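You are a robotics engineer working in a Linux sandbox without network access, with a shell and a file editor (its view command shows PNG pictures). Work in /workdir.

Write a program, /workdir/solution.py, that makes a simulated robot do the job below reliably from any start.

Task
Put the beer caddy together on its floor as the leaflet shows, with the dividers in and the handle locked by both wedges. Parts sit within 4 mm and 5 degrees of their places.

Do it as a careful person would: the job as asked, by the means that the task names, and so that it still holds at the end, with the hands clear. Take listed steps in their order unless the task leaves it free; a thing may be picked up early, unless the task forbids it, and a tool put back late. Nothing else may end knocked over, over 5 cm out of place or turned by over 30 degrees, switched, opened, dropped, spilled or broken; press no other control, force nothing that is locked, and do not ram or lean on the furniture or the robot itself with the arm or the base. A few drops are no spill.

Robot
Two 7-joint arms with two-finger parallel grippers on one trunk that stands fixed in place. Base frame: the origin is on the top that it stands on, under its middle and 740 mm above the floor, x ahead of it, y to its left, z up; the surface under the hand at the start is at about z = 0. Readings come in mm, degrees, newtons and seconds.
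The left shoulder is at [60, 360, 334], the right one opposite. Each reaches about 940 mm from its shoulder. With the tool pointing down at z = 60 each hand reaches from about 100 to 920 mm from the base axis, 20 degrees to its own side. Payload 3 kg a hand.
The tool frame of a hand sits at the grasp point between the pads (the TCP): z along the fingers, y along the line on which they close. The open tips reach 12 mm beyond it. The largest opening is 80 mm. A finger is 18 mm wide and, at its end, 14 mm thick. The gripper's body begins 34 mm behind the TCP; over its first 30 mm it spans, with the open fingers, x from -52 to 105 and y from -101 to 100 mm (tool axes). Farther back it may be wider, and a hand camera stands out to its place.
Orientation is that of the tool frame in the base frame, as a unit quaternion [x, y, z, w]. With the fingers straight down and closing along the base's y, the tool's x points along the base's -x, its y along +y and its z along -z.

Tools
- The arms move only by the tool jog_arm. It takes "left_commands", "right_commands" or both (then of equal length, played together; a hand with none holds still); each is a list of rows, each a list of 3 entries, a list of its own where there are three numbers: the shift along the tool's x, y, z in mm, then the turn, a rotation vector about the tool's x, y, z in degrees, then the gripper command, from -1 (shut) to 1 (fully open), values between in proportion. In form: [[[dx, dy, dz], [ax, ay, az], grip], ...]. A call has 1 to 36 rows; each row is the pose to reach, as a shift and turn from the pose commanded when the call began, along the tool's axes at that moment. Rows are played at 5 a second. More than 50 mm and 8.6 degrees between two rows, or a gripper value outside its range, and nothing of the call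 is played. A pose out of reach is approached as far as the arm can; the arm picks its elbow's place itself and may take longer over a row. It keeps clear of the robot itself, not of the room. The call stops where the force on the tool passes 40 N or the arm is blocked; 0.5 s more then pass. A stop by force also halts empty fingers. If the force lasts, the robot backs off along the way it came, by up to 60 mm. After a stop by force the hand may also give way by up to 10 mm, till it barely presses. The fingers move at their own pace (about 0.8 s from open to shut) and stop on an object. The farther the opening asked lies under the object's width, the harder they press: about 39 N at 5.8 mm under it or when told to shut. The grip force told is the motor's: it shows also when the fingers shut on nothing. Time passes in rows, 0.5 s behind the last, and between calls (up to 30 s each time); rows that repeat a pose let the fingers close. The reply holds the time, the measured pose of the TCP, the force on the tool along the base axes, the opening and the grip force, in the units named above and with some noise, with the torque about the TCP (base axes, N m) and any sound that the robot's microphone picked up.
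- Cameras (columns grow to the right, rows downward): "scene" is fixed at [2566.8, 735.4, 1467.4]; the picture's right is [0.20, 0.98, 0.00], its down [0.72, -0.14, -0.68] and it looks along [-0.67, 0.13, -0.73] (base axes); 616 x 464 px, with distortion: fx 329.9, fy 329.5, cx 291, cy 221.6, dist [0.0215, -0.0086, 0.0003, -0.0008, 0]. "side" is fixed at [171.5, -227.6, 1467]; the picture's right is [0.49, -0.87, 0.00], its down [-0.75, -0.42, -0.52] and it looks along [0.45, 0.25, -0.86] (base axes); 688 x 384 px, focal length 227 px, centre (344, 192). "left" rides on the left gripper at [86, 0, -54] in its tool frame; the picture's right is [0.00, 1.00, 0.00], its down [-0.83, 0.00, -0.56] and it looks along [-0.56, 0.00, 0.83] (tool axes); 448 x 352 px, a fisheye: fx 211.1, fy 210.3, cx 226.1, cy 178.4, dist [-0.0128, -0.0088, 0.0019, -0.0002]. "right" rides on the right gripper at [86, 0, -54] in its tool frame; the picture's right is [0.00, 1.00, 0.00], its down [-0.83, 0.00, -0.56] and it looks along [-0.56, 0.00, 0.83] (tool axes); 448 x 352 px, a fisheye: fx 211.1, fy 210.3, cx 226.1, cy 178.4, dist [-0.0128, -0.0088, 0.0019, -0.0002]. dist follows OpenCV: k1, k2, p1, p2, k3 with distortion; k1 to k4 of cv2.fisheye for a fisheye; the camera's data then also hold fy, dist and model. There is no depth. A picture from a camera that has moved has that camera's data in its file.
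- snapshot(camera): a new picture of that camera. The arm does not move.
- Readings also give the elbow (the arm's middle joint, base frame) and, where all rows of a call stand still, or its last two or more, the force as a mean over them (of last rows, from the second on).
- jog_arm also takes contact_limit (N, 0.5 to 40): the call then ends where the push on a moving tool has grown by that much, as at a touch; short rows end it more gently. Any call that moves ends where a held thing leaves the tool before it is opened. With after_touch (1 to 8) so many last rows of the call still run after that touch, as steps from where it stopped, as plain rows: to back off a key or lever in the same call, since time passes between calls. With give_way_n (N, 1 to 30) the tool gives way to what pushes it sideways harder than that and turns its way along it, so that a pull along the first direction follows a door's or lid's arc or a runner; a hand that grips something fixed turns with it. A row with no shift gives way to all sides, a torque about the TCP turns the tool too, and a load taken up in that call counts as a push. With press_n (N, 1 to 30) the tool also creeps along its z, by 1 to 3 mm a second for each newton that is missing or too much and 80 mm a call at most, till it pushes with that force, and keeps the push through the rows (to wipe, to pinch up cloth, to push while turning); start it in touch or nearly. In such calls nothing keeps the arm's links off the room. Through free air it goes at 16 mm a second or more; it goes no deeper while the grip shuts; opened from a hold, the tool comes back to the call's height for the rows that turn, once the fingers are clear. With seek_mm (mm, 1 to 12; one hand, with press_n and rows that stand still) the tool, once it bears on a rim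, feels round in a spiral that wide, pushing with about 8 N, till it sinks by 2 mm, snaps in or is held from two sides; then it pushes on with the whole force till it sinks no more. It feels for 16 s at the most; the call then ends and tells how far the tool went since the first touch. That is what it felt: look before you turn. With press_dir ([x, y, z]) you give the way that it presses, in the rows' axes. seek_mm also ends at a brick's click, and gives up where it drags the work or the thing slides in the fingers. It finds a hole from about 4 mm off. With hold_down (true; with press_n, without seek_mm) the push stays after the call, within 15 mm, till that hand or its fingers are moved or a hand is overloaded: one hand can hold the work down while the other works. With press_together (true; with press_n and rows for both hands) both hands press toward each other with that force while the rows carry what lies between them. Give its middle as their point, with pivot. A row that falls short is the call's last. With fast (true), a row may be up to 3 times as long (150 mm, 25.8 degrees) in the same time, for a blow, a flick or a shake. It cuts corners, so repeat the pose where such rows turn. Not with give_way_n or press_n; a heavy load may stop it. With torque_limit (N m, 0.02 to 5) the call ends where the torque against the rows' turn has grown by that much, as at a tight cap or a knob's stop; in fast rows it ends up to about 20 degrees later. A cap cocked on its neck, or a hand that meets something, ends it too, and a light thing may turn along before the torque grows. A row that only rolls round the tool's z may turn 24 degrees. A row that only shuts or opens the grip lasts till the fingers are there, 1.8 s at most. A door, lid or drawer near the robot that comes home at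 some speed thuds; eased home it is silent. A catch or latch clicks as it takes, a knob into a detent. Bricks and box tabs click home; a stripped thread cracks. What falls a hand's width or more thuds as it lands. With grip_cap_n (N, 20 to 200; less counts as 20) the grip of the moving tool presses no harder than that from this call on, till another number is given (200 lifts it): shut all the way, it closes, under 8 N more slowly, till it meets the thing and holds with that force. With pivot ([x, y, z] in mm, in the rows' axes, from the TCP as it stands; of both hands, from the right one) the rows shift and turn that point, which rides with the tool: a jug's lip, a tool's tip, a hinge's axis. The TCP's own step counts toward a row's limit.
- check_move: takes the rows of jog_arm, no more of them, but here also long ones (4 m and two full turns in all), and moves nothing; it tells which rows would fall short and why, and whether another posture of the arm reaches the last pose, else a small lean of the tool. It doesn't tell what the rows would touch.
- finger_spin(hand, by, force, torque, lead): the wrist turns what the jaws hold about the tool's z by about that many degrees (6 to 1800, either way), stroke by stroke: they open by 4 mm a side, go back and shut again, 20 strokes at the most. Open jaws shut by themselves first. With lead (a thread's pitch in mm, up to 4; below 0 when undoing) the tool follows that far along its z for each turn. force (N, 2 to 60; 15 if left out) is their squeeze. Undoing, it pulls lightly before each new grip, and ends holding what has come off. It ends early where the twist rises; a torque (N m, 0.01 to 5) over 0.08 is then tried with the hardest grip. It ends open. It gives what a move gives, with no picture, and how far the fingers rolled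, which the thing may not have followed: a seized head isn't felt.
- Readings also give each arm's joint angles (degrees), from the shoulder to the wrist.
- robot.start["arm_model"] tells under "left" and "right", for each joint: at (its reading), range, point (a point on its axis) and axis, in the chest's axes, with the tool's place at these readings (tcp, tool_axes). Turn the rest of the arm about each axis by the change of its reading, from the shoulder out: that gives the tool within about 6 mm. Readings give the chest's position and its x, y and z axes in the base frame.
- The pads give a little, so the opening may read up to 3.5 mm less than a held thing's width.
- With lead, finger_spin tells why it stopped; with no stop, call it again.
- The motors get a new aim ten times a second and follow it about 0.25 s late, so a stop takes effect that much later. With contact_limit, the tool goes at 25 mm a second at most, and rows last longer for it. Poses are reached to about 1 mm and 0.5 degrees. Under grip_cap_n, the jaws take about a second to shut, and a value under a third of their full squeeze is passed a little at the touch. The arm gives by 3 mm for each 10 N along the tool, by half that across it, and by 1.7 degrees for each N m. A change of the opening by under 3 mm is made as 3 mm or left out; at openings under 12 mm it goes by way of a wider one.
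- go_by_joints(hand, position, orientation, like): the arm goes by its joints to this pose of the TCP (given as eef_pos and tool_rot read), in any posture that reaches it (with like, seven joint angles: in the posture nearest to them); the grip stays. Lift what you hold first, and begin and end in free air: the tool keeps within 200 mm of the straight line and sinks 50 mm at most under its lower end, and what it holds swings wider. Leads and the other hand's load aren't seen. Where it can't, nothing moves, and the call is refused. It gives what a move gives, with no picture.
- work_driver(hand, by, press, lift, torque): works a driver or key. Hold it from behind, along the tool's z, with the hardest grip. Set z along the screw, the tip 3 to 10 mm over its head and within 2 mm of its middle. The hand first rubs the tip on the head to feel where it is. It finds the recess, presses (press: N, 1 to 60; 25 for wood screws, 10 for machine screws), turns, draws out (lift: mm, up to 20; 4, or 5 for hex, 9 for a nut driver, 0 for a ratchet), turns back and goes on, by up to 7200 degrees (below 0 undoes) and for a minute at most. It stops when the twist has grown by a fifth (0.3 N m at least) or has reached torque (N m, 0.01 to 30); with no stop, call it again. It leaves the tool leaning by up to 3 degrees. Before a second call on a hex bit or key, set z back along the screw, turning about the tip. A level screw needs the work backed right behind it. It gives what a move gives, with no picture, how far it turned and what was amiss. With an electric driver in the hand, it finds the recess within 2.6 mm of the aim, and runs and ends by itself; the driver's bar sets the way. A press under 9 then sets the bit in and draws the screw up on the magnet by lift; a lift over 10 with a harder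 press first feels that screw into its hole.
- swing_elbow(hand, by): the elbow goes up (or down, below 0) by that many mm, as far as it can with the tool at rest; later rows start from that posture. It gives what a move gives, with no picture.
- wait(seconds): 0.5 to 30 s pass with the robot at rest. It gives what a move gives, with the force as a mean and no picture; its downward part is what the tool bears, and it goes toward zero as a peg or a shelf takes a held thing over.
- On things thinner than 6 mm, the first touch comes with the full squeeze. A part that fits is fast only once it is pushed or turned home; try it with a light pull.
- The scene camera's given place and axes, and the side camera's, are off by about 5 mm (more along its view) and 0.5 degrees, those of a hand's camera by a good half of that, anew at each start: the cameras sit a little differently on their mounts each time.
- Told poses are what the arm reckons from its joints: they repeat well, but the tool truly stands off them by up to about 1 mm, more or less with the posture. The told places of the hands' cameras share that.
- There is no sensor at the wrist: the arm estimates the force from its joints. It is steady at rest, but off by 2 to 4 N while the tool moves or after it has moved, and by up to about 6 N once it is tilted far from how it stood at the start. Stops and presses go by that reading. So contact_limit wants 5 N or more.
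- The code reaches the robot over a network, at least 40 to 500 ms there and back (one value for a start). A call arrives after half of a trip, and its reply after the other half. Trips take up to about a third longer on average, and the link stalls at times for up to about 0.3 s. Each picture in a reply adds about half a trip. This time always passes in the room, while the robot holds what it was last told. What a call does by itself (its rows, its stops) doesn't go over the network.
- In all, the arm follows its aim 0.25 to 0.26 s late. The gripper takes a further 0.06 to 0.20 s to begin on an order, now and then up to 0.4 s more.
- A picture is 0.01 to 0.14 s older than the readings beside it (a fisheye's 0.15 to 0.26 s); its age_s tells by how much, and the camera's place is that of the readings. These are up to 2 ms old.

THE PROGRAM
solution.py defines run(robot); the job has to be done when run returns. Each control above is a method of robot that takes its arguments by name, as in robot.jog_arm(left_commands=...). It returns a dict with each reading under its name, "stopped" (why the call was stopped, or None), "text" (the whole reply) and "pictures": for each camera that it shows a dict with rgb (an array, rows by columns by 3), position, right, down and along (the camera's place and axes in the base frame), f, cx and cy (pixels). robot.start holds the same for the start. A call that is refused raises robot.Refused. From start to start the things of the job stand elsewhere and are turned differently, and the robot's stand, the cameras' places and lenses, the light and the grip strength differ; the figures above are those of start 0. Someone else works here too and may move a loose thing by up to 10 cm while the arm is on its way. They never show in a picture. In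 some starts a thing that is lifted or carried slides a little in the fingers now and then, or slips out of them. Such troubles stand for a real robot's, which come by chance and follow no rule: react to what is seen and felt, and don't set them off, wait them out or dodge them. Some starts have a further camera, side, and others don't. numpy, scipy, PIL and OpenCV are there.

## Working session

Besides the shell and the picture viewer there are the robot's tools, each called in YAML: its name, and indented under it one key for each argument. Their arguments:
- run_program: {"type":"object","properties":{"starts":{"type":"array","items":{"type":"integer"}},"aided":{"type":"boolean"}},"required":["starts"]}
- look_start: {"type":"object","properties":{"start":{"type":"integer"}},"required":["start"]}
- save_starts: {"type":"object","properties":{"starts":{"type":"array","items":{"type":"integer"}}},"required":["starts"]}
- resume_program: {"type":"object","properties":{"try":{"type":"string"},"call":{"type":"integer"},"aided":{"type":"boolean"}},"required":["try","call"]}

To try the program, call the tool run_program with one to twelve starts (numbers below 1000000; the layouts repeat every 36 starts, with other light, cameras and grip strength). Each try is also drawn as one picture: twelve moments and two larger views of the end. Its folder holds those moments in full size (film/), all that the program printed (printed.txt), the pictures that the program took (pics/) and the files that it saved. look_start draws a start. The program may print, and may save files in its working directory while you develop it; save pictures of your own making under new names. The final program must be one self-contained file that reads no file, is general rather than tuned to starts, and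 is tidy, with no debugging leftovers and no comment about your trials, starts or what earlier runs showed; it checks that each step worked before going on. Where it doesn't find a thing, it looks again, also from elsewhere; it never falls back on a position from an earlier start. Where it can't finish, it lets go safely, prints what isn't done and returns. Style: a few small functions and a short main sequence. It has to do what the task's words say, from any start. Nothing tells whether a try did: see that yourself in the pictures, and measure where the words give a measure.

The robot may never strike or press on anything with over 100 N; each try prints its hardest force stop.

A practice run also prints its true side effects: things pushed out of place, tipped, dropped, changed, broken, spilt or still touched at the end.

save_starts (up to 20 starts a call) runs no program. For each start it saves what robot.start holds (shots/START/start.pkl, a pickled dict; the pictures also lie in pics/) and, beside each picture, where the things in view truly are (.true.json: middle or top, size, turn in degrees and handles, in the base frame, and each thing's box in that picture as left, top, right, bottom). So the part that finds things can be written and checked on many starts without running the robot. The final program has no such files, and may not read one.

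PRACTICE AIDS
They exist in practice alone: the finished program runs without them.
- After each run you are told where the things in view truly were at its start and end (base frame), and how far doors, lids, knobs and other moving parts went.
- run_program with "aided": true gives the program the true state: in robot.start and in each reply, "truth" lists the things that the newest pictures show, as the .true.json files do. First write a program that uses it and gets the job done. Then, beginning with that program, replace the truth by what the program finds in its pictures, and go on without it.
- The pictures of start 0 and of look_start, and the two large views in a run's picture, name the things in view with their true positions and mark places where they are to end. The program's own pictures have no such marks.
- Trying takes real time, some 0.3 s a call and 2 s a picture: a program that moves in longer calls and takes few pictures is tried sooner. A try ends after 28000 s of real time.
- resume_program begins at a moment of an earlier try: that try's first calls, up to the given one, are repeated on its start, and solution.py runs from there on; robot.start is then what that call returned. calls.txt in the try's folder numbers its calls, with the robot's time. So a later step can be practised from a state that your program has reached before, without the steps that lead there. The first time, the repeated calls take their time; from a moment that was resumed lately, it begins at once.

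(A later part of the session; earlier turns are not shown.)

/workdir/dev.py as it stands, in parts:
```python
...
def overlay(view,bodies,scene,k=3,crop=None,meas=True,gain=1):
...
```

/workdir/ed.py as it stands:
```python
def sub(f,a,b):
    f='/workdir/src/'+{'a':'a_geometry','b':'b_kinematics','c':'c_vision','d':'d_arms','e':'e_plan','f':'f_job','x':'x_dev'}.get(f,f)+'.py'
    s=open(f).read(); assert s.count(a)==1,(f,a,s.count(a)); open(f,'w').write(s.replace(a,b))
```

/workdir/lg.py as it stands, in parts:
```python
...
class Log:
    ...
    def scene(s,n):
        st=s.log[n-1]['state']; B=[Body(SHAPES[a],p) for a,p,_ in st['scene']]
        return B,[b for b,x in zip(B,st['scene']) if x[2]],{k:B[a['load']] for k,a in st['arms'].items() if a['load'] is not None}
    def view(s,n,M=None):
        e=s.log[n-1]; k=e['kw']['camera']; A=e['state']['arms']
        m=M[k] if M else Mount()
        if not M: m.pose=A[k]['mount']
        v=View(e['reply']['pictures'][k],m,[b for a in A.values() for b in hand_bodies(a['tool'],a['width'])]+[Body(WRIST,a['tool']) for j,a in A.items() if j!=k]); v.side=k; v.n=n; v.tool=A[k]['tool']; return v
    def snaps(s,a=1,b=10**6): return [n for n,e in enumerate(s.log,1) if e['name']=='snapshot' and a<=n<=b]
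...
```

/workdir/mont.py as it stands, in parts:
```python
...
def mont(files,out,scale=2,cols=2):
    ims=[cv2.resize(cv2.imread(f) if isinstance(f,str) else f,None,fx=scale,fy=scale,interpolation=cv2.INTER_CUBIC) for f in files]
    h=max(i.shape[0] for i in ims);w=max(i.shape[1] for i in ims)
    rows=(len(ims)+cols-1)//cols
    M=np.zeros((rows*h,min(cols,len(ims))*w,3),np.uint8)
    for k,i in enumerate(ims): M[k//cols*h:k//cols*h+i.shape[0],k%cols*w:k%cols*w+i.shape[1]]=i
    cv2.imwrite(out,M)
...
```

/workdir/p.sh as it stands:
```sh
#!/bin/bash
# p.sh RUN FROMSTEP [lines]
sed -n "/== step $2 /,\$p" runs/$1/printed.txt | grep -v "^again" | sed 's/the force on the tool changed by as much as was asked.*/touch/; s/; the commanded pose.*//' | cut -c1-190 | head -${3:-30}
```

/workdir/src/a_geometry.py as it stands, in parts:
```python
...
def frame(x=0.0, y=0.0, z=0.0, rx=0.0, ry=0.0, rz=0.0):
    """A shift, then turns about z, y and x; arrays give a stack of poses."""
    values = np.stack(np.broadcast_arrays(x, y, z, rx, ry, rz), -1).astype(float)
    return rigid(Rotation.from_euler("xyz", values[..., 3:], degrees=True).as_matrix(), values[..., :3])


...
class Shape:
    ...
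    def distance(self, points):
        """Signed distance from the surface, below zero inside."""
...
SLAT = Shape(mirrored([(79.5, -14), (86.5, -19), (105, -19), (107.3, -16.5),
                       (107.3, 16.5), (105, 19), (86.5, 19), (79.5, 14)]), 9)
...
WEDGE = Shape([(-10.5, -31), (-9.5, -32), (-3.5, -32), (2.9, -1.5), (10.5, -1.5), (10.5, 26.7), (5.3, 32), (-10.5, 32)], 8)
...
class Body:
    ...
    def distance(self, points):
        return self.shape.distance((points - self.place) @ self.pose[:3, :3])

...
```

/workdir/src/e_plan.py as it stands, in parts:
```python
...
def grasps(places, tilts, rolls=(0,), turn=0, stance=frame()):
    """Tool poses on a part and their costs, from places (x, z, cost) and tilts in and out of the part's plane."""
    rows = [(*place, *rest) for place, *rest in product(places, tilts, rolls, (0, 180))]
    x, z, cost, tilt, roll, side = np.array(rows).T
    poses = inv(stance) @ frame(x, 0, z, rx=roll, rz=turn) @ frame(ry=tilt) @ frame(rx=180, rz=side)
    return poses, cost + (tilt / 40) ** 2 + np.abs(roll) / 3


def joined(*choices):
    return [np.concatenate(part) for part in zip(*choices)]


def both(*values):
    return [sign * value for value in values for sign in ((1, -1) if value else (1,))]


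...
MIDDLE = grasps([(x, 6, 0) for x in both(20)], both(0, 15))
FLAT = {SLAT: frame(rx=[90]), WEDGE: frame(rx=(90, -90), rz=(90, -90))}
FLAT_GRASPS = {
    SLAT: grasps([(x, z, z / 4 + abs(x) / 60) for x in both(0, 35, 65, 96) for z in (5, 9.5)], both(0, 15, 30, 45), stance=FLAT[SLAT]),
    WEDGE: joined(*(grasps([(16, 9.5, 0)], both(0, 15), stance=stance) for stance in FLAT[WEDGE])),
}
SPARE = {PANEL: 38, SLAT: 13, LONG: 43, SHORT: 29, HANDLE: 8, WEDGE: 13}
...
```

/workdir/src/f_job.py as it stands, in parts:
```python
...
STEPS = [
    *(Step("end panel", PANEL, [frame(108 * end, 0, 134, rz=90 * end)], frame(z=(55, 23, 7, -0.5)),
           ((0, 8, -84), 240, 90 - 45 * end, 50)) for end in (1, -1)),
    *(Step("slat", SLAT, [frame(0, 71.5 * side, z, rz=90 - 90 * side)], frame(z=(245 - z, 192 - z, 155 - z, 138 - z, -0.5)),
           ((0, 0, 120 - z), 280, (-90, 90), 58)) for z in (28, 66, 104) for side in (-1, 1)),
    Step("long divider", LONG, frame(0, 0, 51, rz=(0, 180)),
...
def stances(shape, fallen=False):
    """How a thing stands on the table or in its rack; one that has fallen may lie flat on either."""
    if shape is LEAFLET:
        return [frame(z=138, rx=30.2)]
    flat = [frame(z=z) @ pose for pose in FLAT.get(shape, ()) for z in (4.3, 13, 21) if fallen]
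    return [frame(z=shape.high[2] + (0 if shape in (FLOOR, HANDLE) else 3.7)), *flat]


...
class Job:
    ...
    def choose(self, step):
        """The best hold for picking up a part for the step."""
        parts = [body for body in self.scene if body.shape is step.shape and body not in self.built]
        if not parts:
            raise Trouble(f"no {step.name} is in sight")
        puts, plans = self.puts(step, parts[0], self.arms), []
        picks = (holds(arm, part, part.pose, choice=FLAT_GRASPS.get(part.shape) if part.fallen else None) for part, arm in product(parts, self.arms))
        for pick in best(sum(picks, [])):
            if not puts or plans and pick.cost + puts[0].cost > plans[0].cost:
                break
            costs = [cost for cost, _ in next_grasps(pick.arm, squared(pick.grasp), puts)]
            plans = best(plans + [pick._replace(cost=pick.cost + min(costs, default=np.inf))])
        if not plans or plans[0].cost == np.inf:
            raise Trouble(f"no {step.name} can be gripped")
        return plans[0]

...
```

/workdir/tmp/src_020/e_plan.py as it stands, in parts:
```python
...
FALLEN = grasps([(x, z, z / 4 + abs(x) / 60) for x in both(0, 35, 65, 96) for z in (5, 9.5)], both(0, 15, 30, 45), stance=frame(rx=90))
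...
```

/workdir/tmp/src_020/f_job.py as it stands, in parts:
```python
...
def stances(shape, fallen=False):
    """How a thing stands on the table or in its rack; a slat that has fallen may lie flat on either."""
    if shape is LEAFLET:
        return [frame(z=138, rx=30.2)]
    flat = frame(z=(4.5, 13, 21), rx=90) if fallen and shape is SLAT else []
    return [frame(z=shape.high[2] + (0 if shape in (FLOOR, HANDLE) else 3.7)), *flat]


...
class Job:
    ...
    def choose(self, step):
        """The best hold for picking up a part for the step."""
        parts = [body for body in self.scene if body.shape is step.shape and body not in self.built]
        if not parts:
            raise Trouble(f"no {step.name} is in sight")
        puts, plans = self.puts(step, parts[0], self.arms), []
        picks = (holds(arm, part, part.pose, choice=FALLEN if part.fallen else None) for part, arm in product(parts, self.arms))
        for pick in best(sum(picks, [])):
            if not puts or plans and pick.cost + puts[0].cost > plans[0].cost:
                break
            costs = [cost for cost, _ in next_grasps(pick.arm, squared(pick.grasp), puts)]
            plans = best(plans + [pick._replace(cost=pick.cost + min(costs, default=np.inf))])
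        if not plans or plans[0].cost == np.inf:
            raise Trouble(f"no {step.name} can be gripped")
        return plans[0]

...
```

```bash
cd /workdir && python - <<'E'
from ed import sub
sub('e','''FLAT = {SLAT: frame(rx=[90]), WEDGE: frame(rx=(90, -90), rz=(90, -90))}
FLAT_GRASPS = {
    SLAT: grasps([(x, z, z / 4 + abs(x) / 60) for x in both(0, 35, 65, 96) for z in (5, 9.5)], both(0, 15, 30, 45), stance=FLAT[SLAT]),
    WEDGE: joined(*(grasps([(16, 9.5, 0)], both(0, 15), stance=stance) for stance in FLAT[WEDGE])),
}''','''FALLEN = grasps([(x, z, z / 4 + abs(x) / 60) for x in both(0, 35, 65, 96) for z in (5, 9, 12)], both(0, 15, 30, 45), stance=frame(rx=90))''')
sub('f','choice=FLAT_GRASPS.get(part.shape) if part.fallen else None','choice=FALLEN if part.fallen else None')
sub('f','''one that has fallen may lie flat on either."""''','''a slat that has fallen may lie flat on either."""''')
sub('f','''    flat = [frame(z=z) @ pose for pose in FLAT.get(shape, ()) for z in (4.3, 13, 21) if fallen]
''','''    flat = frame(z=(4.5, 13, 21), rx=90) if fallen and shape is SLAT else []
''')
E
for r in 020_start25:6 020_start27:10; do ./p.sh ${r%:*} ${r#*:} 22 | grep -v "^again\|^REF" | sed 's/  */ /g' | cut -c1-150 | head -12; done; ./p.sh 020_start30 3 22 | grep -v "^again\|^REF" | sed 's/  */ /g' | cut -c1-150 | head -14; grep -h "^stop \[ *0.0 *0.0 *-0.5\].*False" runs/020*/printed.txt | sed 's/  */ /g' | cut -c1-150
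```

```text
== step 6 slat call 368 clock 683.1 cpu 153
[0.32, 0.32, 0.28] TROUBLE the part is no longer where it was seen
[0.47, 0.45, 0.41] pick right [ 818.3 -109.2 23.7] moved [ 0.0 -1.0 0.1 -0.0 0.0 -0.1]
width 8.6 force [-1.9 1.5 -0.9]
[0.66, 0.37, 0.32] in hand 0.63 [-0.6 -0.3 0.6 -0.0 -0.3 -0.0] 0.05
width 8.6 force [ 1.5 -0.2 2.5]
in hand 0.83 [ 2.4 -0.6 -0.7 0.0 0.2 0.1] 0.19
in hand 0.82 [-0.3 -0.1 0.1 -0.0 -0.3 0.0] 0.0
stop [ 0.0 0.0 88.0] nudge [0.0 0.0 0.0] True [1.1 0.7 1.9] lag 0.3 sway [0.0 0.0] off [-0.7 -0.4 0.2 -0.1 -0.1 0.3]
in hand 0.71 [ 0.0 0.1 0.2 -0.0 -0.1 0.0] -0.02
stop [ 0.0 0.0 51.0] nudge [0.0 0.0 0.0] True [ 0.6 -0.7 1.7] lag 0.7 sway [0.0 0.0] off [-0.1 -0.2 0.5 -0.1 -0.1 0.3]
in hand 0.72 [-0.0 -0.2 0.1 0.0 0.2 0.0] 0.0
== step 10 short divider call 608 clock 1105.1 cpu 214
[0.79, 0.79, 0.54] pick right [ 915.3 -128.9 48.5] moved [ 0.0 -5.6 0.1 -0.1 -0.0 -1.1]
width 13.9 force [-3.3 3.5 3.4]
 #616 stopped in row 7 (right hand): the held thing left the tool
TROUBLE the part slipped out of the fingers
[0.65, 0.64, 0.52] pick right [ 923.3 -132.6 48.4] moved [-0.8 -5.7 0.1 0.0 -0.0 0.6]
width 20.0 force [-9.7 1.8 2.4]
TROUBLE the fingers missed the part
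[0.44, 0.42, 0.42] pick right [ 927.0 -133.2 48.6] moved [ 0.3 2.8 0.4 0.1 -0.8 179.8]
width 16.4 force [-5.6 1.3 4.5]
[0.67, 0.66, 0.61] in hand 0.65 [-2.7 -1.4 -2.0 -0.0 4.1 -0.0] 0.4
width 4.9 force [2.2 2.1 1.4]
== step 3 slat call 187 clock 365.5 cpu 99
[0.83, 0.83] pick right [ 376.5 -110.4 23.0] moved [ 0.0 0.5 0.1 -0.0 -0.0 0.0]
width 8.5 force [-0.2 -1.2 -1.1]
in hand 0.87 [ 1.0 0.9 -0.3 -0.0 -0.0 -0.0] 0.22
width 8.5 force [ 4.5 -5.7 4.0]
in hand 0.85 [-0.5 0.2 0.7 0.0 -0.1 0.2] 0.01
in hand 0.84 [-0.3 -0.5 -0.0 -0.0 0.1 0.0] 0.01
stop [ 0.0 0.0 164.0] nudge [0.0 0.0 0.0] True [ 2.3 -1.1 0.4] lag 0.2 sway [ 1.1 -0.6] off [-0.1 -0.3 0.1 0.1 0.0 -0.1]
in hand 0.77 [ -0.9 -0.1 4.9 0.0 -10.6 0.0] 0.56
stop [ 0.0 0.0 127.0] nudge [0.0 0.0 0.0] True [ 2.1 -1.5 4.7] lag 25.0 sway [2.8 0.6] off [ -1.3 -0.1 5.4 0.1 -10.4 -0.2]
in hand 0.83 [ 0.1 0.1 0.0 -0.0 -0.1 -0.0] -0.0
stop [ 0.0 0.0 127.0] nudge [0.0 0.0 0.0] True [ 1.3 -2.2 1.5] lag -0.3 sway [ 1.1 -0.6] off [ 0.3 0.1 -0.3 -0.2 -0.0 -0.1]
in hand 0.8 [ 0.0 0.1 0.1 0.0 -0.1 0.0] -0.0
stop [ 0.0 0.0 110.0] nudge [0.0 0.0 0.0] True [ 1.1 -2.6 1.1] lag 0.1 sway [ 1.1 -0.6] off [ 0.0 0.0 -0.2 -0.2 -0.1 -0.1]
stop [ 0.0 0.0 -0.5] nudge [0.0 0.0 0.0] False [-1.3 -0.8 -0.3] lag 1.2 sway [ 0.0 -1.1] off [ 0.3 0.2 1.1 -0.0 -0.0 0.1]
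stop [ 0.0 0.0 -0.5] nudge [0.0 0.0 0.0] False [-0.5 0.5 1.5] lag 1.2 sway [ 0.0 -1.1] off [ 0.3 -0.0 1.1 -0.2 0.0 -0.1]
stop [ 0.0 0.0 -0.5] nudge [0.0 0.0 0.0] False [-0.2 -0.7 1.9] lag 0.8 sway [1.7 1.1] off [-0.1 -0.5 0.6 0.1 -0.1 0.1]
stop [ 0.0 0.0 -0.5] nudge [0.0 0.0 0.0] False [0.4 2.4 3.8] lag 1.7 sway [-0.6 0.6] off [ 0.0 -0.2 1.1 -0.0 -0.3 0.2]
```

```bash
cd /workdir && cat > t_pv.py <<'E'
from lg import *
ims=[]
for spec in sys.argv[1:]:
    run,k=spec.split(':'); L=Log(run); k=int(k)
    own=np.cumsum(['reply' in e for e in L.log])
    for n in L.snaps():
        if 'pick' in L.log[n-1]['where'] and L.marks[k][0]<own[n-1]<=L.marks.get(k+1,(1e9,))[0]:
            v=L.view(n); B,built,_=L.scene(n+1); b=min((b for b in B if b.shape is STEPS[k].shape),key=lambda b:b.distance(v.tool[:3]@(0,0,60,1))); print(n,b.place)
            ims.append(overlay(v,[b],B,1,gain=1.2))
mont(ims,'tmp/m.png',1,3)
E
python t_pv.py 020_start25:6 020_start27:10; grep -h "pick" runs/020*/printed.txt | sed 's/.*\[\(0\.[0-9]*\)[^]]*\] pick \(.\)[a-z]* \[ *\([0-9]*\).*moved \[ *\([-0-9.]*\) *\([-0-9.]*\).*/\3\2 \1 \5/' | sort -n | awk '{if($2<0.62||$3>2||$3<-2)printf "%s; ", $0}'
```

```text
374 [ 818.27 -109.15   23.67]
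405 [ 819.24 -109.14   23.73]
612 [ 920.89 -128.74   48.53]
647 [ 929.04 -133.5    48.53]
684 [ 924.23 -132.92   48.97]
228l 0.72 3.2; 389l 0.56 2.3; 390l 0.59 0.8; 730r 0.59 -0.7; 730r 0.66 2.6; 731r 0.61 -0.1; 818r 0.47 -1.0; 819r 0.57 -0.7; 819r 0.6 0.1; 915r 0.79 -5.6; 923r 0.65 -5.7; 927r 0.44 2.8; 
```

View /workdir/tmp/m.png

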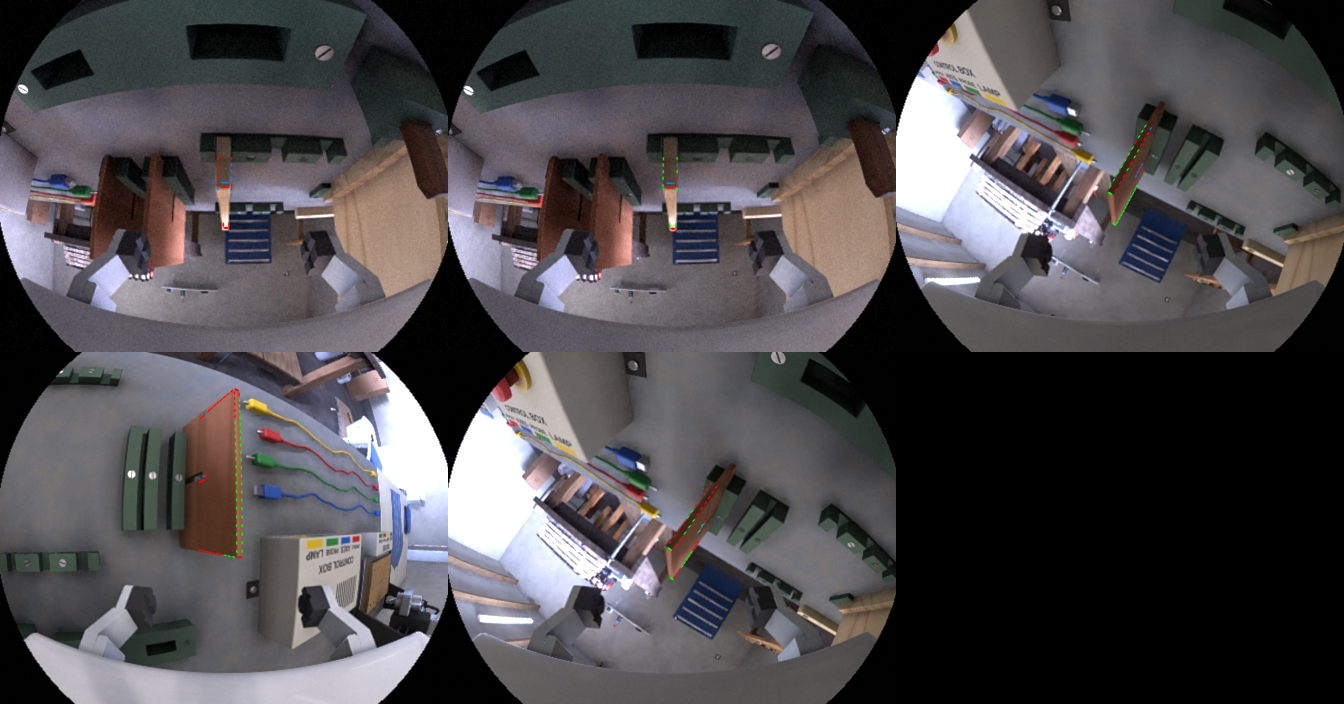

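```bash
cd /workdir && wc -l src/*.py && cat src/f_job.py
```

```text
  244 src/a_geometry.py
   89 src/b_kinematics.py
  291 src/c_vision.py
  256 src/d_arms.py
  146 src/e_plan.py
  434 src/f_job.py
   16 src/g_main.py
   48 src/x_dev.py
   49 src/x_test1.py
 1573 total


# ---------------------------------------------------------------- the leaflet's steps

# goals: the part's pose on the caddy's floor, or equal ones; stops: the poses on its way in, seen from the goal;
# watch: target, distance, sides and slant for the other hand's camera, in the goal's axes.
Step = namedtuple("Step", "name shape goals stops watch")
LAY_READY = Step("handle", HANDLE, frame(-10, 194, rz=(0, 180)), frame(z=(50, 0.5)), ((0, 0, 30), 300, (-90, 90), 55))
STEPS = [
    *(Step("end panel", PANEL, [frame(108 * end, 0, 134, rz=90 * end)], frame(z=(55, 23, 7, -0.5)),
           ((0, 8, -84), 240, 90 - 45 * end, 50)) for end in (1, -1)),
    *(Step("slat", SLAT, [frame(0, 71.5 * side, z, rz=90 - 90 * side)], frame(z=(245 - z, 192 - z, 155 - z, 138 - z, -0.5)),
           ((0, 0, 120 - z), 280, (-90, 90), 58)) for z in (28, 66, 104) for side in (-1, 1)),
    Step("long divider", LONG, frame(0, 0, 51, rz=(0, 180)),
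         frame((0, 0, 0, 2.8, 0.8), (70, 0, 0, 0, 0), (255, 130, 14, 5.5, -0.5), ry=(0, 0, 2.5, 2.5, 0)), ((0, 0, 80), 270, (-90, 90), 60)),
    *(Step("short divider", SHORT, [frame(34 * end, 0, 54, rz=90 * end)], frame(z=(150, 120, 92, 75, 34)),
           ((0, 0, 86), 280, (40, 140), 50)) for end in (1, -1)),
    Step("handle", HANDLE, [frame(0, 0, 243.2)], frame((-265, -260, -236, -48, -22, 0), 0, (25, 0, 0, 0, 0, 0)), ((-114, 0, 0), 200, 300, 65)),
    *(Step("wedge", WEDGE, [frame(124.8 * end, 0, 253.5, rz=90 - 90 * end)], frame((4, 3, 2), 0, (75, 35, 22)),
           ((0, 0, 9), 190, (-40, 40), 65)) for end in (-1, 1)),
]
KIT = {LEAFLET: 1, PANEL: 2, HANDLE: 1, SLAT: 6, LONG: 1, SHORT: 2, WEDGE: 2}
FROM_ABOVE = {"left": [((200, -40, 60), 430, 125, 35), ((-220, -40, 60), 450, 80, 35), ((-200, 0, 60), 430, 10, 25)],
              "right": [((-250, 0, 60), 420, 60, 15), ((220, -30, 60), 430, 200, 30), ((320, 0, 40), 390, 150, 22)]}
FROM_NEAR = {"left": [((x, -30, 0), 250, side, 30) for x, side in ((-60, 20), (0, 90), (60, 160))],
             "right": [((x, -30, 0), 250, side, 30) for x, side in ((0, 270), (60, 180), (-40, 90))]}
MOUNT_ERROR = (4, 4, 6, 0.6, 0.6, 0.6)
ARM_ERROR = (0.5, 0.5, 0.5, 0.1, 0.1, 0.1)
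NUDGES = 0.5 * np.array([(0, 0, 0), (0, 0, 0), (0, 1, 0), (0, -1, 0), (1, 0, 1), (-1, 0, -1), (0, 2, 0), (0, -2, 0), (2, 0, 2), (-2, 0, -2)])
FAR_HOLE = ((102, 0, 0), 200, 240, 65)
FACE_ON = ((0, 0, 0), 240, (-90, 90), 85)
HANDLE_END = ((135, 0, 12), 190, (-55, 55), 55)
CAUGHT = {PANEL: 6, SLAT: 5, LONG: 3.2, SHORT: 5, HANDLE: 6, WEDGE: 4}
LEANS = {PANEL: (frame(z=-127), 4), LONG: (frame(z=-48), 13)}
SWAY = 9


def stances(shape, fallen=False):
    """How a thing stands on the table or in its rack; a slat that has fallen may lie flat on either."""
    if shape is LEAFLET:
        return [frame(z=138, rx=30.2)]
    flat = frame(z=(4.5, 13, 21), rx=90) if fallen and shape is SLAT else []
    return [frame(z=shape.high[2] + (0 if shape in (FLOOR, HANDLE) else 3.7)), *flat]


def short_of(part, pose, way):
    """How far any point of the part is still back from a pose, on the way by which it comes in."""
    return ((placed(inv(pose) @ part.pose, part.shape.skin) - part.shape.skin) @ way).max()


def settle_lean(body, upright, views, scene):
    """Finds out how a board leans that stands loosely on its foot."""
    body.pose = upright
    if body.shape in LEANS:
        foot, most = LEANS[body.shape]
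        for angles in (np.linspace(0, most, 11), (0, most / 30)):
            settle_on(body, body.pose @ foot @ frame(rx=both(*angles)) @ inv(foot), views, scene)


def best(holds_found):
    return sorted(holds_found, key=lambda hold: hold.cost)


def come_to(holds_found):
    """Brings a free hand before the best of the holds, with the other arm parked; gives that hold."""
    for hold in best(hold for hold in holds_found if not hold.arm.load):
        hold.arm.other.park(hold.joints)
        hold.arm.travel(hold.joints[0], hold.joints)
        return hold
    raise Trouble("no free hand reaches the part")


class Job:
    """The two arms, and what they know of the table."""

    def __init__(self, robot):
        self.scene, self.built, self.homes, self.floor, self.source = [], [], {}, None, None
        self.left, self.right = self.arms = [Arm(robot, side, self.scene) for side in ("left", "right")]
        self.left.other, self.right.other = self.right, self.left

    def look(self, *arms):
        arms[0].settle()
        return [arm.look() for arm in arms]

    def find_floor(self):
        for arm in self.arms:
            arm.move(frame(z=max(450 - arm.aim[2, 3], 0)) @ arm.aim, stride=40)
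        views = self.look(*self.arms)
        found = Search(views, (550, -50), (330, 450)).find(FLOOR, stances(FLOOR), [], 1)
        if not found:
            raise Trouble("the caddy's floor is not in sight")
        self.floor = found[0]
        self.floor.pose = self.floor.pose @ frame(rz=0 if self.floor.pose[0, 0] > 0 else 180)
        self.scene[:] = self.built[:] = [self.floor]
        return views

    def calibrate(self, views):
        """Fits the cameras' mounts together with the parts."""
        bodies = [body for body in self.scene if body.shape is not LEAFLET]
        loose = {arm.mount: MOUNT_ERROR for arm in self.arms} | {body: resting(body) for body in bodies}
        self.floor.pose = frame(*self.floor.place[:2], rz=to_step(np.eye(4), self.floor.pose)[5]) @ stances(FLOOR)[0]
        loose[self.floor] = (8, 8, 0.1, 0.02, 0.02, 2)
        fit(views, bodies, self.scene, loose, (5, 4, 3, 2, 1.5))
        fit(views, bodies, self.scene, loose | {view: ARM_ERROR for view in views}, (1.5, 1, 1))

    def lacking(self, shape):
        return KIT[shape] - sum(body.shape is shape for body in self.scene)

    def search(self, views, shapes):
        """Adds to the scene what it still lacks of these shapes."""
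        search = Search(views, self.floor.place + (10, -45, 0), (400, 260))
        for shape in filter(self.lacking, shapes):
            self.scene += search.find(shape, stances(shape, self.left.failures), self.scene, self.lacking(shape))

    def tour(self, sights, lowest):
        """Pictures of points that are given in the axes of the caddy's floor, taken from above that height."""
        views = []
        for arm in self.arms:
            for sight in sights[arm.side]:
                if arm.face(self.floor.pose, *sight, lowest):
                    views += self.look(arm)
            arm.park()
        return views

    def survey(self):
        views = self.find_floor()
        self.right.park()
        for sights, lowest, shapes in ((FROM_ABOVE, 330, (LEAFLET, PANEL)), (FROM_NEAR, 130, KIT)):
            views += self.tour(sights, lowest)
            self.calibrate(views)
            self.search(views, shapes)
        self.calibrate(views)

    def look_again(self):
        """Forgets the loose things that are no longer where they were, and searches for what is lacking."""
        views = self.tour(FROM_ABOVE, 330)
        fit(views, self.built, self.scene, {view: ARM_ERROR for view in views}, (1.5, 1))
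        for body in [body for body in self.scene if body not in self.built]:
            if support(body, views, self.scene) < 0.8:
                fit(views, [body], self.scene, {body: (2, 2, 0.3, 0.1, 0.1, 1)}, (2, 1))
                print('again', body.place, round(support(body, views, self.scene), 2))
            if support(body, views, self.scene) < (0.78 if body.shape in (SLAT, HANDLE) else 0.4):
                self.scene.remove(body)
        self.search(views, KIT)
        if any(map(self.lacking, KIT)):
            self.search(views + self.tour(FROM_NEAR, 130), KIT)

    def puts(self, step, part, arms, choice=None):
        """The holds with which the arms can put the part in."""
        return best(hold for arm in arms for goal in self.floor.pose @ step.goals for hold in holds(arm, part, goal, step.stops, choice))

    def choose(self, step):
        """The best hold for picking up a part for the step."""
        parts = [body for body in self.scene if body.shape is step.shape and body not in self.built]
        if not parts:
            raise Trouble(f"no {step.name} is in sight")
        puts, plans = self.puts(step, parts[0], self.arms), []
        picks = (holds(arm, part, part.pose, choice=FALLEN if part.fallen else None) for part, arm in product(parts, self.arms))
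        for pick in best(sum(picks, [])):
            if not puts or plans and pick.cost + puts[0].cost > plans[0].cost:
                break
            costs = [cost for cost, _ in next_grasps(pick.arm, squared(pick.grasp), puts)]
            plans = best(plans + [pick._replace(cost=pick.cost + min(costs, default=np.inf))])
        if not plans or plans[0].cost == np.inf:
            raise Trouble(f"no {step.name} can be gripped")
        return plans[0]

    def pick(self, hold):
        arm, part, swing = hold.arm, hold.part, 100 / hold.part.shape.high[0]
        arm.travel(hold.joints[0], hold.joints)
        y, yaw = combinations(range(-9, 10), swing * np.arange(-4, 4.1, 0.8))
        views, others = self.look(arm), set(self.scene) - {part}
        seen = best_match(part.shape, part.pose @ frame(y=y, rz=yaw), views, others, (swing / 3, 1, 0.3, 0.5, 0.1, swing), [FLIP], 0.4)
        if not seen or norm(seen.place - part.place) > 6 and not arm.failures:
            raise Trouble("the part is no longer where it was seen")
        print('pick', arm.side, part.place, 'moved', to_step(part.pose, seen.pose))
        grasp = FLIP @ hold.grasp if apart(part.pose, seen.pose)[1] > 90 else hold.grasp
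        self.source = part.pose = seen.pose
        self.grab(arm, part, grasp)
        arm.move(LIFT @ arm.aim, stride=6)
        arm.grip = inv(squared(grasp))
        return arm

    def grab(self, arm, part, grasp):
        arm.opening = gape(part.shape, grasp)
        arm.move(part.pose @ grasp @ BACK)
        if arm.move(part.pose @ grasp, contact_limit=10):
            arm.fingers(0)
            print('width', arm.width, 'force', arm.force)
            if 1 < arm.width < width(part.shape, grasp) + 14:
                return arm.hold(part)
        self.let_go(arm, part)
        raise Trouble("the fingers missed the part")

    def let_go(self, arm, part, *way):
        arm.fingers(gape(part.shape, inv(part.pose) @ arm.tool))
        arm.move(*way or [arm.aim @ BACK], stride=12)
        arm.fingers(WIDE)

    def watch(self, arm):
        """Pictures from both hands, squared with the caddy; notes how its boards lean and where its handle lies."""
        views = self.look(arm, arm.other)
        loose = {view: ARM_ERROR for view in views}
        for body, home in self.homes.items():
            if body.shape is HANDLE:
                loose[body] = (1, 0.3, 0.1, 0.05, 0.05, 0.1)
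            else:
                settle_lean(body, home, views, self.scene)
        fit(views, self.built, self.scene, loose, (3, 2, 1.5, 1))
        return views

    def measure(self, arm, doubt=0.0):
        """Finds out from both cameras how the load lies in the hand; with more doubt it takes more to believe that it has slid."""
        part, views, grasp = arm.load, self.watch(arm), squared(inv(arm.grip))
        expected = part.pose
        part.pose, closing, others = arm.tool @ inv(grasp), np.abs(grasp[:3, 1]), set(self.scene) - {part}
        slid, play, firm = Body(part.shape, part.pose), np.r_[1, 1, 1, 0.05 + closing], np.r_[0.25 + 0.75 * closing, 0.05 + 0.15 * closing]
        fit(views, [part], others, {part: firm}, (2, 1.5, 1))
        fit(views, [slid], others, {slid: play}, (4, 3, 2, 1.5, 1))
        if (share := support(slid, views, others)) < 0.7:
            x, z, turn = combinations(range(-24, 25, 3), range(-24, 25, 3), both(*range(0, 90 if arm.failures else 19, 3)))
            grips = np.r_[frame(x, 0, z, ry=turn) @ inv(grasp), inv(grasp) @ frame(x=range(-100, 101, 2))]
            grips = grips[part.shape.distance(inv(grips)[:, :3, 3]) < 11]
            slid = best_match(part.shape, arm.tool @ grips, views, others, play, [FLIP] * (part.shape is WEDGE), share + 0.1) or slid
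        gain = lead(slid, part, views, others)
        if lead(slid, part, views, others) > doubt:
            part.pose = slid.pose
        fit(views, self.built + [part], self.scene, {part: firm} | {view: ARM_ERROR for view in views}, (1, 1))
        print('in hand', round(support(part, views, others), 2), to_step(expected, part.pose), round(gain, 2))
        if support(part, views, others) < 0.33:
            raise Trouble("the part in the hand is not to be made out")
        arm.hold(part)

    def hand_over(self, giver, step):
        taker, part = giver.other, giver.load
        choices = next_grasps(giver, inv(giver.grip), self.puts(step, part, self.arms))
        centre = self.floor.place + (-60, 70, 430)
        for grasp, *postures in ((grasp, *pair) for _, grasp in choices if grasp is not None for pair in meetings(giver, grasp, centre)):
            giver.travel(postures[0])
            expected = part.pose
            taker.face(expected, *FACE_ON, rolls=range(0, 360, 90))
            self.measure(giver)
            if max(apart(expected, part.pose)) > 5:
                return giver
            taker.travel(postures[1])
            self.grab(taker, part, grasp)
            self.let_go(giver, part)
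            giver.park()
            return taker
        raise Trouble("the part cannot be handed over")

    def carry(self, arm, step):
        """Brings the load to the start of its way in, with a grip that suits; gives that hold."""
        for _ in range(5):
            puts = self.puts(step, arm.load, [arm], as_held(arm))
            if not puts:
                arm = self.hand_over(arm, step)
                continue
            arm.grip = inv(puts[0].grasp)
            arm.travel(puts[0].joints[0], puts[0].joints)
            arm.other.face(puts[0].pose, *step.watch, avoid=puts[0].joints)
            self.measure(arm)
            if max(apart(puts[0].grasp, inv(arm.grip))) < 5:
                return puts[0]
        raise Trouble("no grip on the part lets it go in")

    def sways(self):
        """How far the end panels lean along the caddy, at the height of the handle."""
        return [(panel.pose - home)[:3] @ (0, 0, 109.5, 1) @ self.floor.pose[:3, 0]
                for panel, home in self.homes.items() if panel.shape is PANEL]

    def seat(self, put):
        """The part's goal; that of a wedge moves with the panel and the handle beside it."""
        if put.part.shape is not WEDGE:
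            return put.pose
        panel, handle = (to_step(put.pose, body.pose @ inv(home) @ put.pose) for body, home in self.homes.items()
                         if body.shape is not WEDGE and body.distance(put.pose[:3, 3]) < 40)
        return put.pose @ frame((panel[0] + handle[0]) / 2, handle[1])

    def advance(self, put, before, stop, way):
        """Takes the load from one stop to the next; where it catches, it is drawn back and aimed a little aside."""
        arm, part = put.arm, put.part
        for nudge in frame(*(NUDGES * (1 - np.abs(way))).T):
            start, end = tools = self.seat(put) @ nudge @ [before, stop] @ inv(arm.grip)
            if apart(put.grasp, inv(arm.grip))[1] > 12 or arm.collides(tools, self.built):
                break
            arm.move(start, stride=3)
            free = arm.move(end, stride=max(2, apart(before, stop)[0] / 10), contact_limit=8)
            pressed = arm.force
            self.measure(arm, doubt=0.17)
            lag = short_of(part, self.seat(put) @ stop, way)
            print('stop', stop[:3, 3], 'nudge', nudge[:3, 3], free, pressed, 'lag', lag.round(1), 'sway', np.array(self.sways()), 'off', to_step(self.seat(put) @ stop, part.pose))
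            if lag < CAUGHT[part.shape] and np.abs(self.sways()).max(initial=0) < 14:
                return
            arm.move(start, stride=5)
        raise Trouble("the part does not go in")

    def insert(self, put, step):
        """Takes the load along the step's stops and lets go; if it does not go in, it is taken out again."""
        arm, part, back = put.arm, put.part, [put.arm.aim]
        try:
            for before, stop in zip(step.stops, step.stops[1:]):
                if part.shape is HANDLE and apart(before, stop)[0] > 100:
                    arm.other.face(put.pose, *FAR_HOLE, avoid=put.joints)
                self.advance(put, before, stop, way_back(step.stops))
                back.insert(0, arm.aim)
        except Trouble:
            in_both_holes = part.shape is HANDLE and apart(put.pose, part.pose)[0] < 26
            if arm.load and not in_both_holes:
                arm.move(*back, stride=5)
                raise
        if part.shape is HANDLE:
            arm.move(self.along(max(self.sways(), key=abs, default=0)) @ arm.aim, arm.aim, stride=2, contact_limit=8)
        self.let_go(arm, part, *[] if part.shape is HANDLE else back[-2:])

    def along(self, shift):
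        """A shift along the caddy."""
        return frame(*shift * self.floor.pose[:3, 0])

    def check(self, put, way):
        """How far short of its place a part has come to rest."""
        part, views, goal = put.part, self.watch(put.arm), self.seat(put)
        rises = frame(*np.outer(way, np.arange(max(short_of(part, goal, way), 0) + 3)))
        settle_lean(part, goal, views, self.scene)
        settle_on(part, part.pose @ rises, views, self.scene)
        fit(views, [part], self.scene, {part: (1,) * 6}, (1.5, 1, 1))
        print('placed', to_step(goal, part.pose), round(support(part, views, self.scene), 2), np.array(self.sways()))
        return short_of(part, goal, way) if support(part, views, self.scene) > 0.36 else np.inf

    def press(self, put):
        """Pushes a part down with the tips of the shut fingers; True if they feel it at its place."""
        arm, part, goal = put.arm, put.part, self.seat(put)
        found = holds(arm, part, goal, frame(z=(70, 0)), PRESSES[part.shape], shut=True)
        if not found:
            raise Trouble("there is no room to push the part home")
        arm.fingers(0)
        arm.travel(found[0].joints[0], found[0].joints)
        start, over = arm.aim, goal @ found[0].grasp
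        arm.move(frame(z=-14) @ over, stride=3, contact_limit=12)
        depth = over[2, 3] - arm.tool[2, 3] - Body(part.shape, goal).distance(placed(over, hand_skin(0))).min()
        part.pose = frame(z=-depth) @ goal
        print('pressed', arm.force, depth.round(1))
        arm.move(start)
        arm.fingers(WIDE)
        return abs(depth) < 3

    def right_divider(self):
        """Sets the long divider upright if it has come to lean in its groove while nothing crosses it yet."""
        divider, step = self.built[-1], next(step for step in STEPS if step.shape is LONG)
        for _ in range(4):
            if divider.shape is not LONG or apart(self.homes[divider], divider.pose)[1] < 4:
                return
            print('righting', to_step(self.homes[divider], divider.pose))
            hold = come_to(self.puts(step, divider, self.arms))
            divider.pose, way = hold.pose, hold.pose @ step.stops[:2] @ hold.grasp
            hold.arm.move(*way)
            self.grab(hold.arm, divider, hold.grasp)
            self.let_go(hold.arm, divider, *way[::-1])
            self.watch(hold.arm)

    def place(self, step):
        if step.shape is SHORT:
            self.right_divider()
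        if step.shape is WEDGE:
            self.centre_handle()
        arm = next((arm for arm in self.arms if arm.load), None) or self.pick(self.choose(step))
        put = self.carry(arm, step)
        self.insert(put, step)
        if step.shape is not HANDLE and (self.check(put, way_back(step.stops)) > 3 or step.shape is WEDGE) and not self.press(put):
            raise Trouble("the part is not at its place")
        if step is not LAY_READY:
            self.homes[put.part] = put.pose
            self.built.append(put.part)

    def centre_handle(self):
        """Looks at the handle from its ends, and slides it to the middle in such a way that it draws the end panels upright."""
        handle = next(body for body in self.built if body.shape is HANDLE)
        home = self.homes[handle]
        for _ in range(4):
            for arm, end in zip(self.arms, (home @ FLIP, home)):
                arm.face(end, *HANDLE_END)
            views = self.watch(self.left)
            settle_on(handle, home @ frame(x=both(*np.arange(0, 36, 0.7))), views, self.scene)
            off = to_step(home, handle.pose)[0]
            print('centre', off.round(1), np.array(self.sways()))
            if abs(off) < 2 and np.abs(self.sways()).max() < 3:
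                return
            hold = come_to(hold for arm in self.arms for hold in holds(arm, handle, handle.pose, choice=MIDDLE))
            self.grab(hold.arm, handle, hold.grasp)
            hold.arm.load, middle = None, self.along(-off) @ hold.arm.aim
            hold.arm.move(*(self.along(shift) @ middle for shift in (-SWAY, SWAY, 0)), stride=2, contact_limit=10)
            print('slid', hold.arm.force, apart(middle, hold.arm.aim)[0].round(1))
            hold.arm.move(middle, stride=2)
            self.let_go(hold.arm, handle)
            handle.pose = home
        raise Trouble("the handle does not stay in the middle")

    def retry(self, action, *details):
        """Does the action; after a trouble it clears the empty hands away, looks again and tries anew."""
        for failures in range(5):
            self.left.failures = self.right.failures = failures
            try:
                if failures:
                    self.withdraw()
                    if self.floor and not (self.left.load or self.right.load):
                        self.look_again()
                return action(*details)
            except Trouble as trouble:
                print('TROUBLE', trouble)
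                last = trouble
        raise last

    def withdraw(self):
        for arm in [arm for arm in self.arms if not arm.load]:
            arm.fingers(max(arm.opening, 25))
            arm.make_way()
            arm.fingers(WIDE)

    def set_down(self):
        """Puts a part that is still in a hand back where it came from, or else down where it is."""
        for arm in [arm for arm in self.arms if arm.load]:
            part = arm.load
            with suppress(Trouble):
                for hold in holds(arm, part, self.source, frame(z=(60, 0)), as_held(arm))[:1]:
                    arm.travel(hold.joints[0], hold.joints)
            with suppress(Trouble):
                arm.move(frame(z=-part.skin[:, 2].min()) @ arm.aim, contact_limit=6)
            self.let_go(arm, part)

    def mount(self, step):
        """Does a step; a handle that no hand can push all the way in is left to be centred from its middle."""
        if step.shape is HANDLE and not self.puts(step, Body(HANDLE, None), self.arms):
            step = step._replace(stops=step.stops[:-1])
        self.retry(self.place, step)
```

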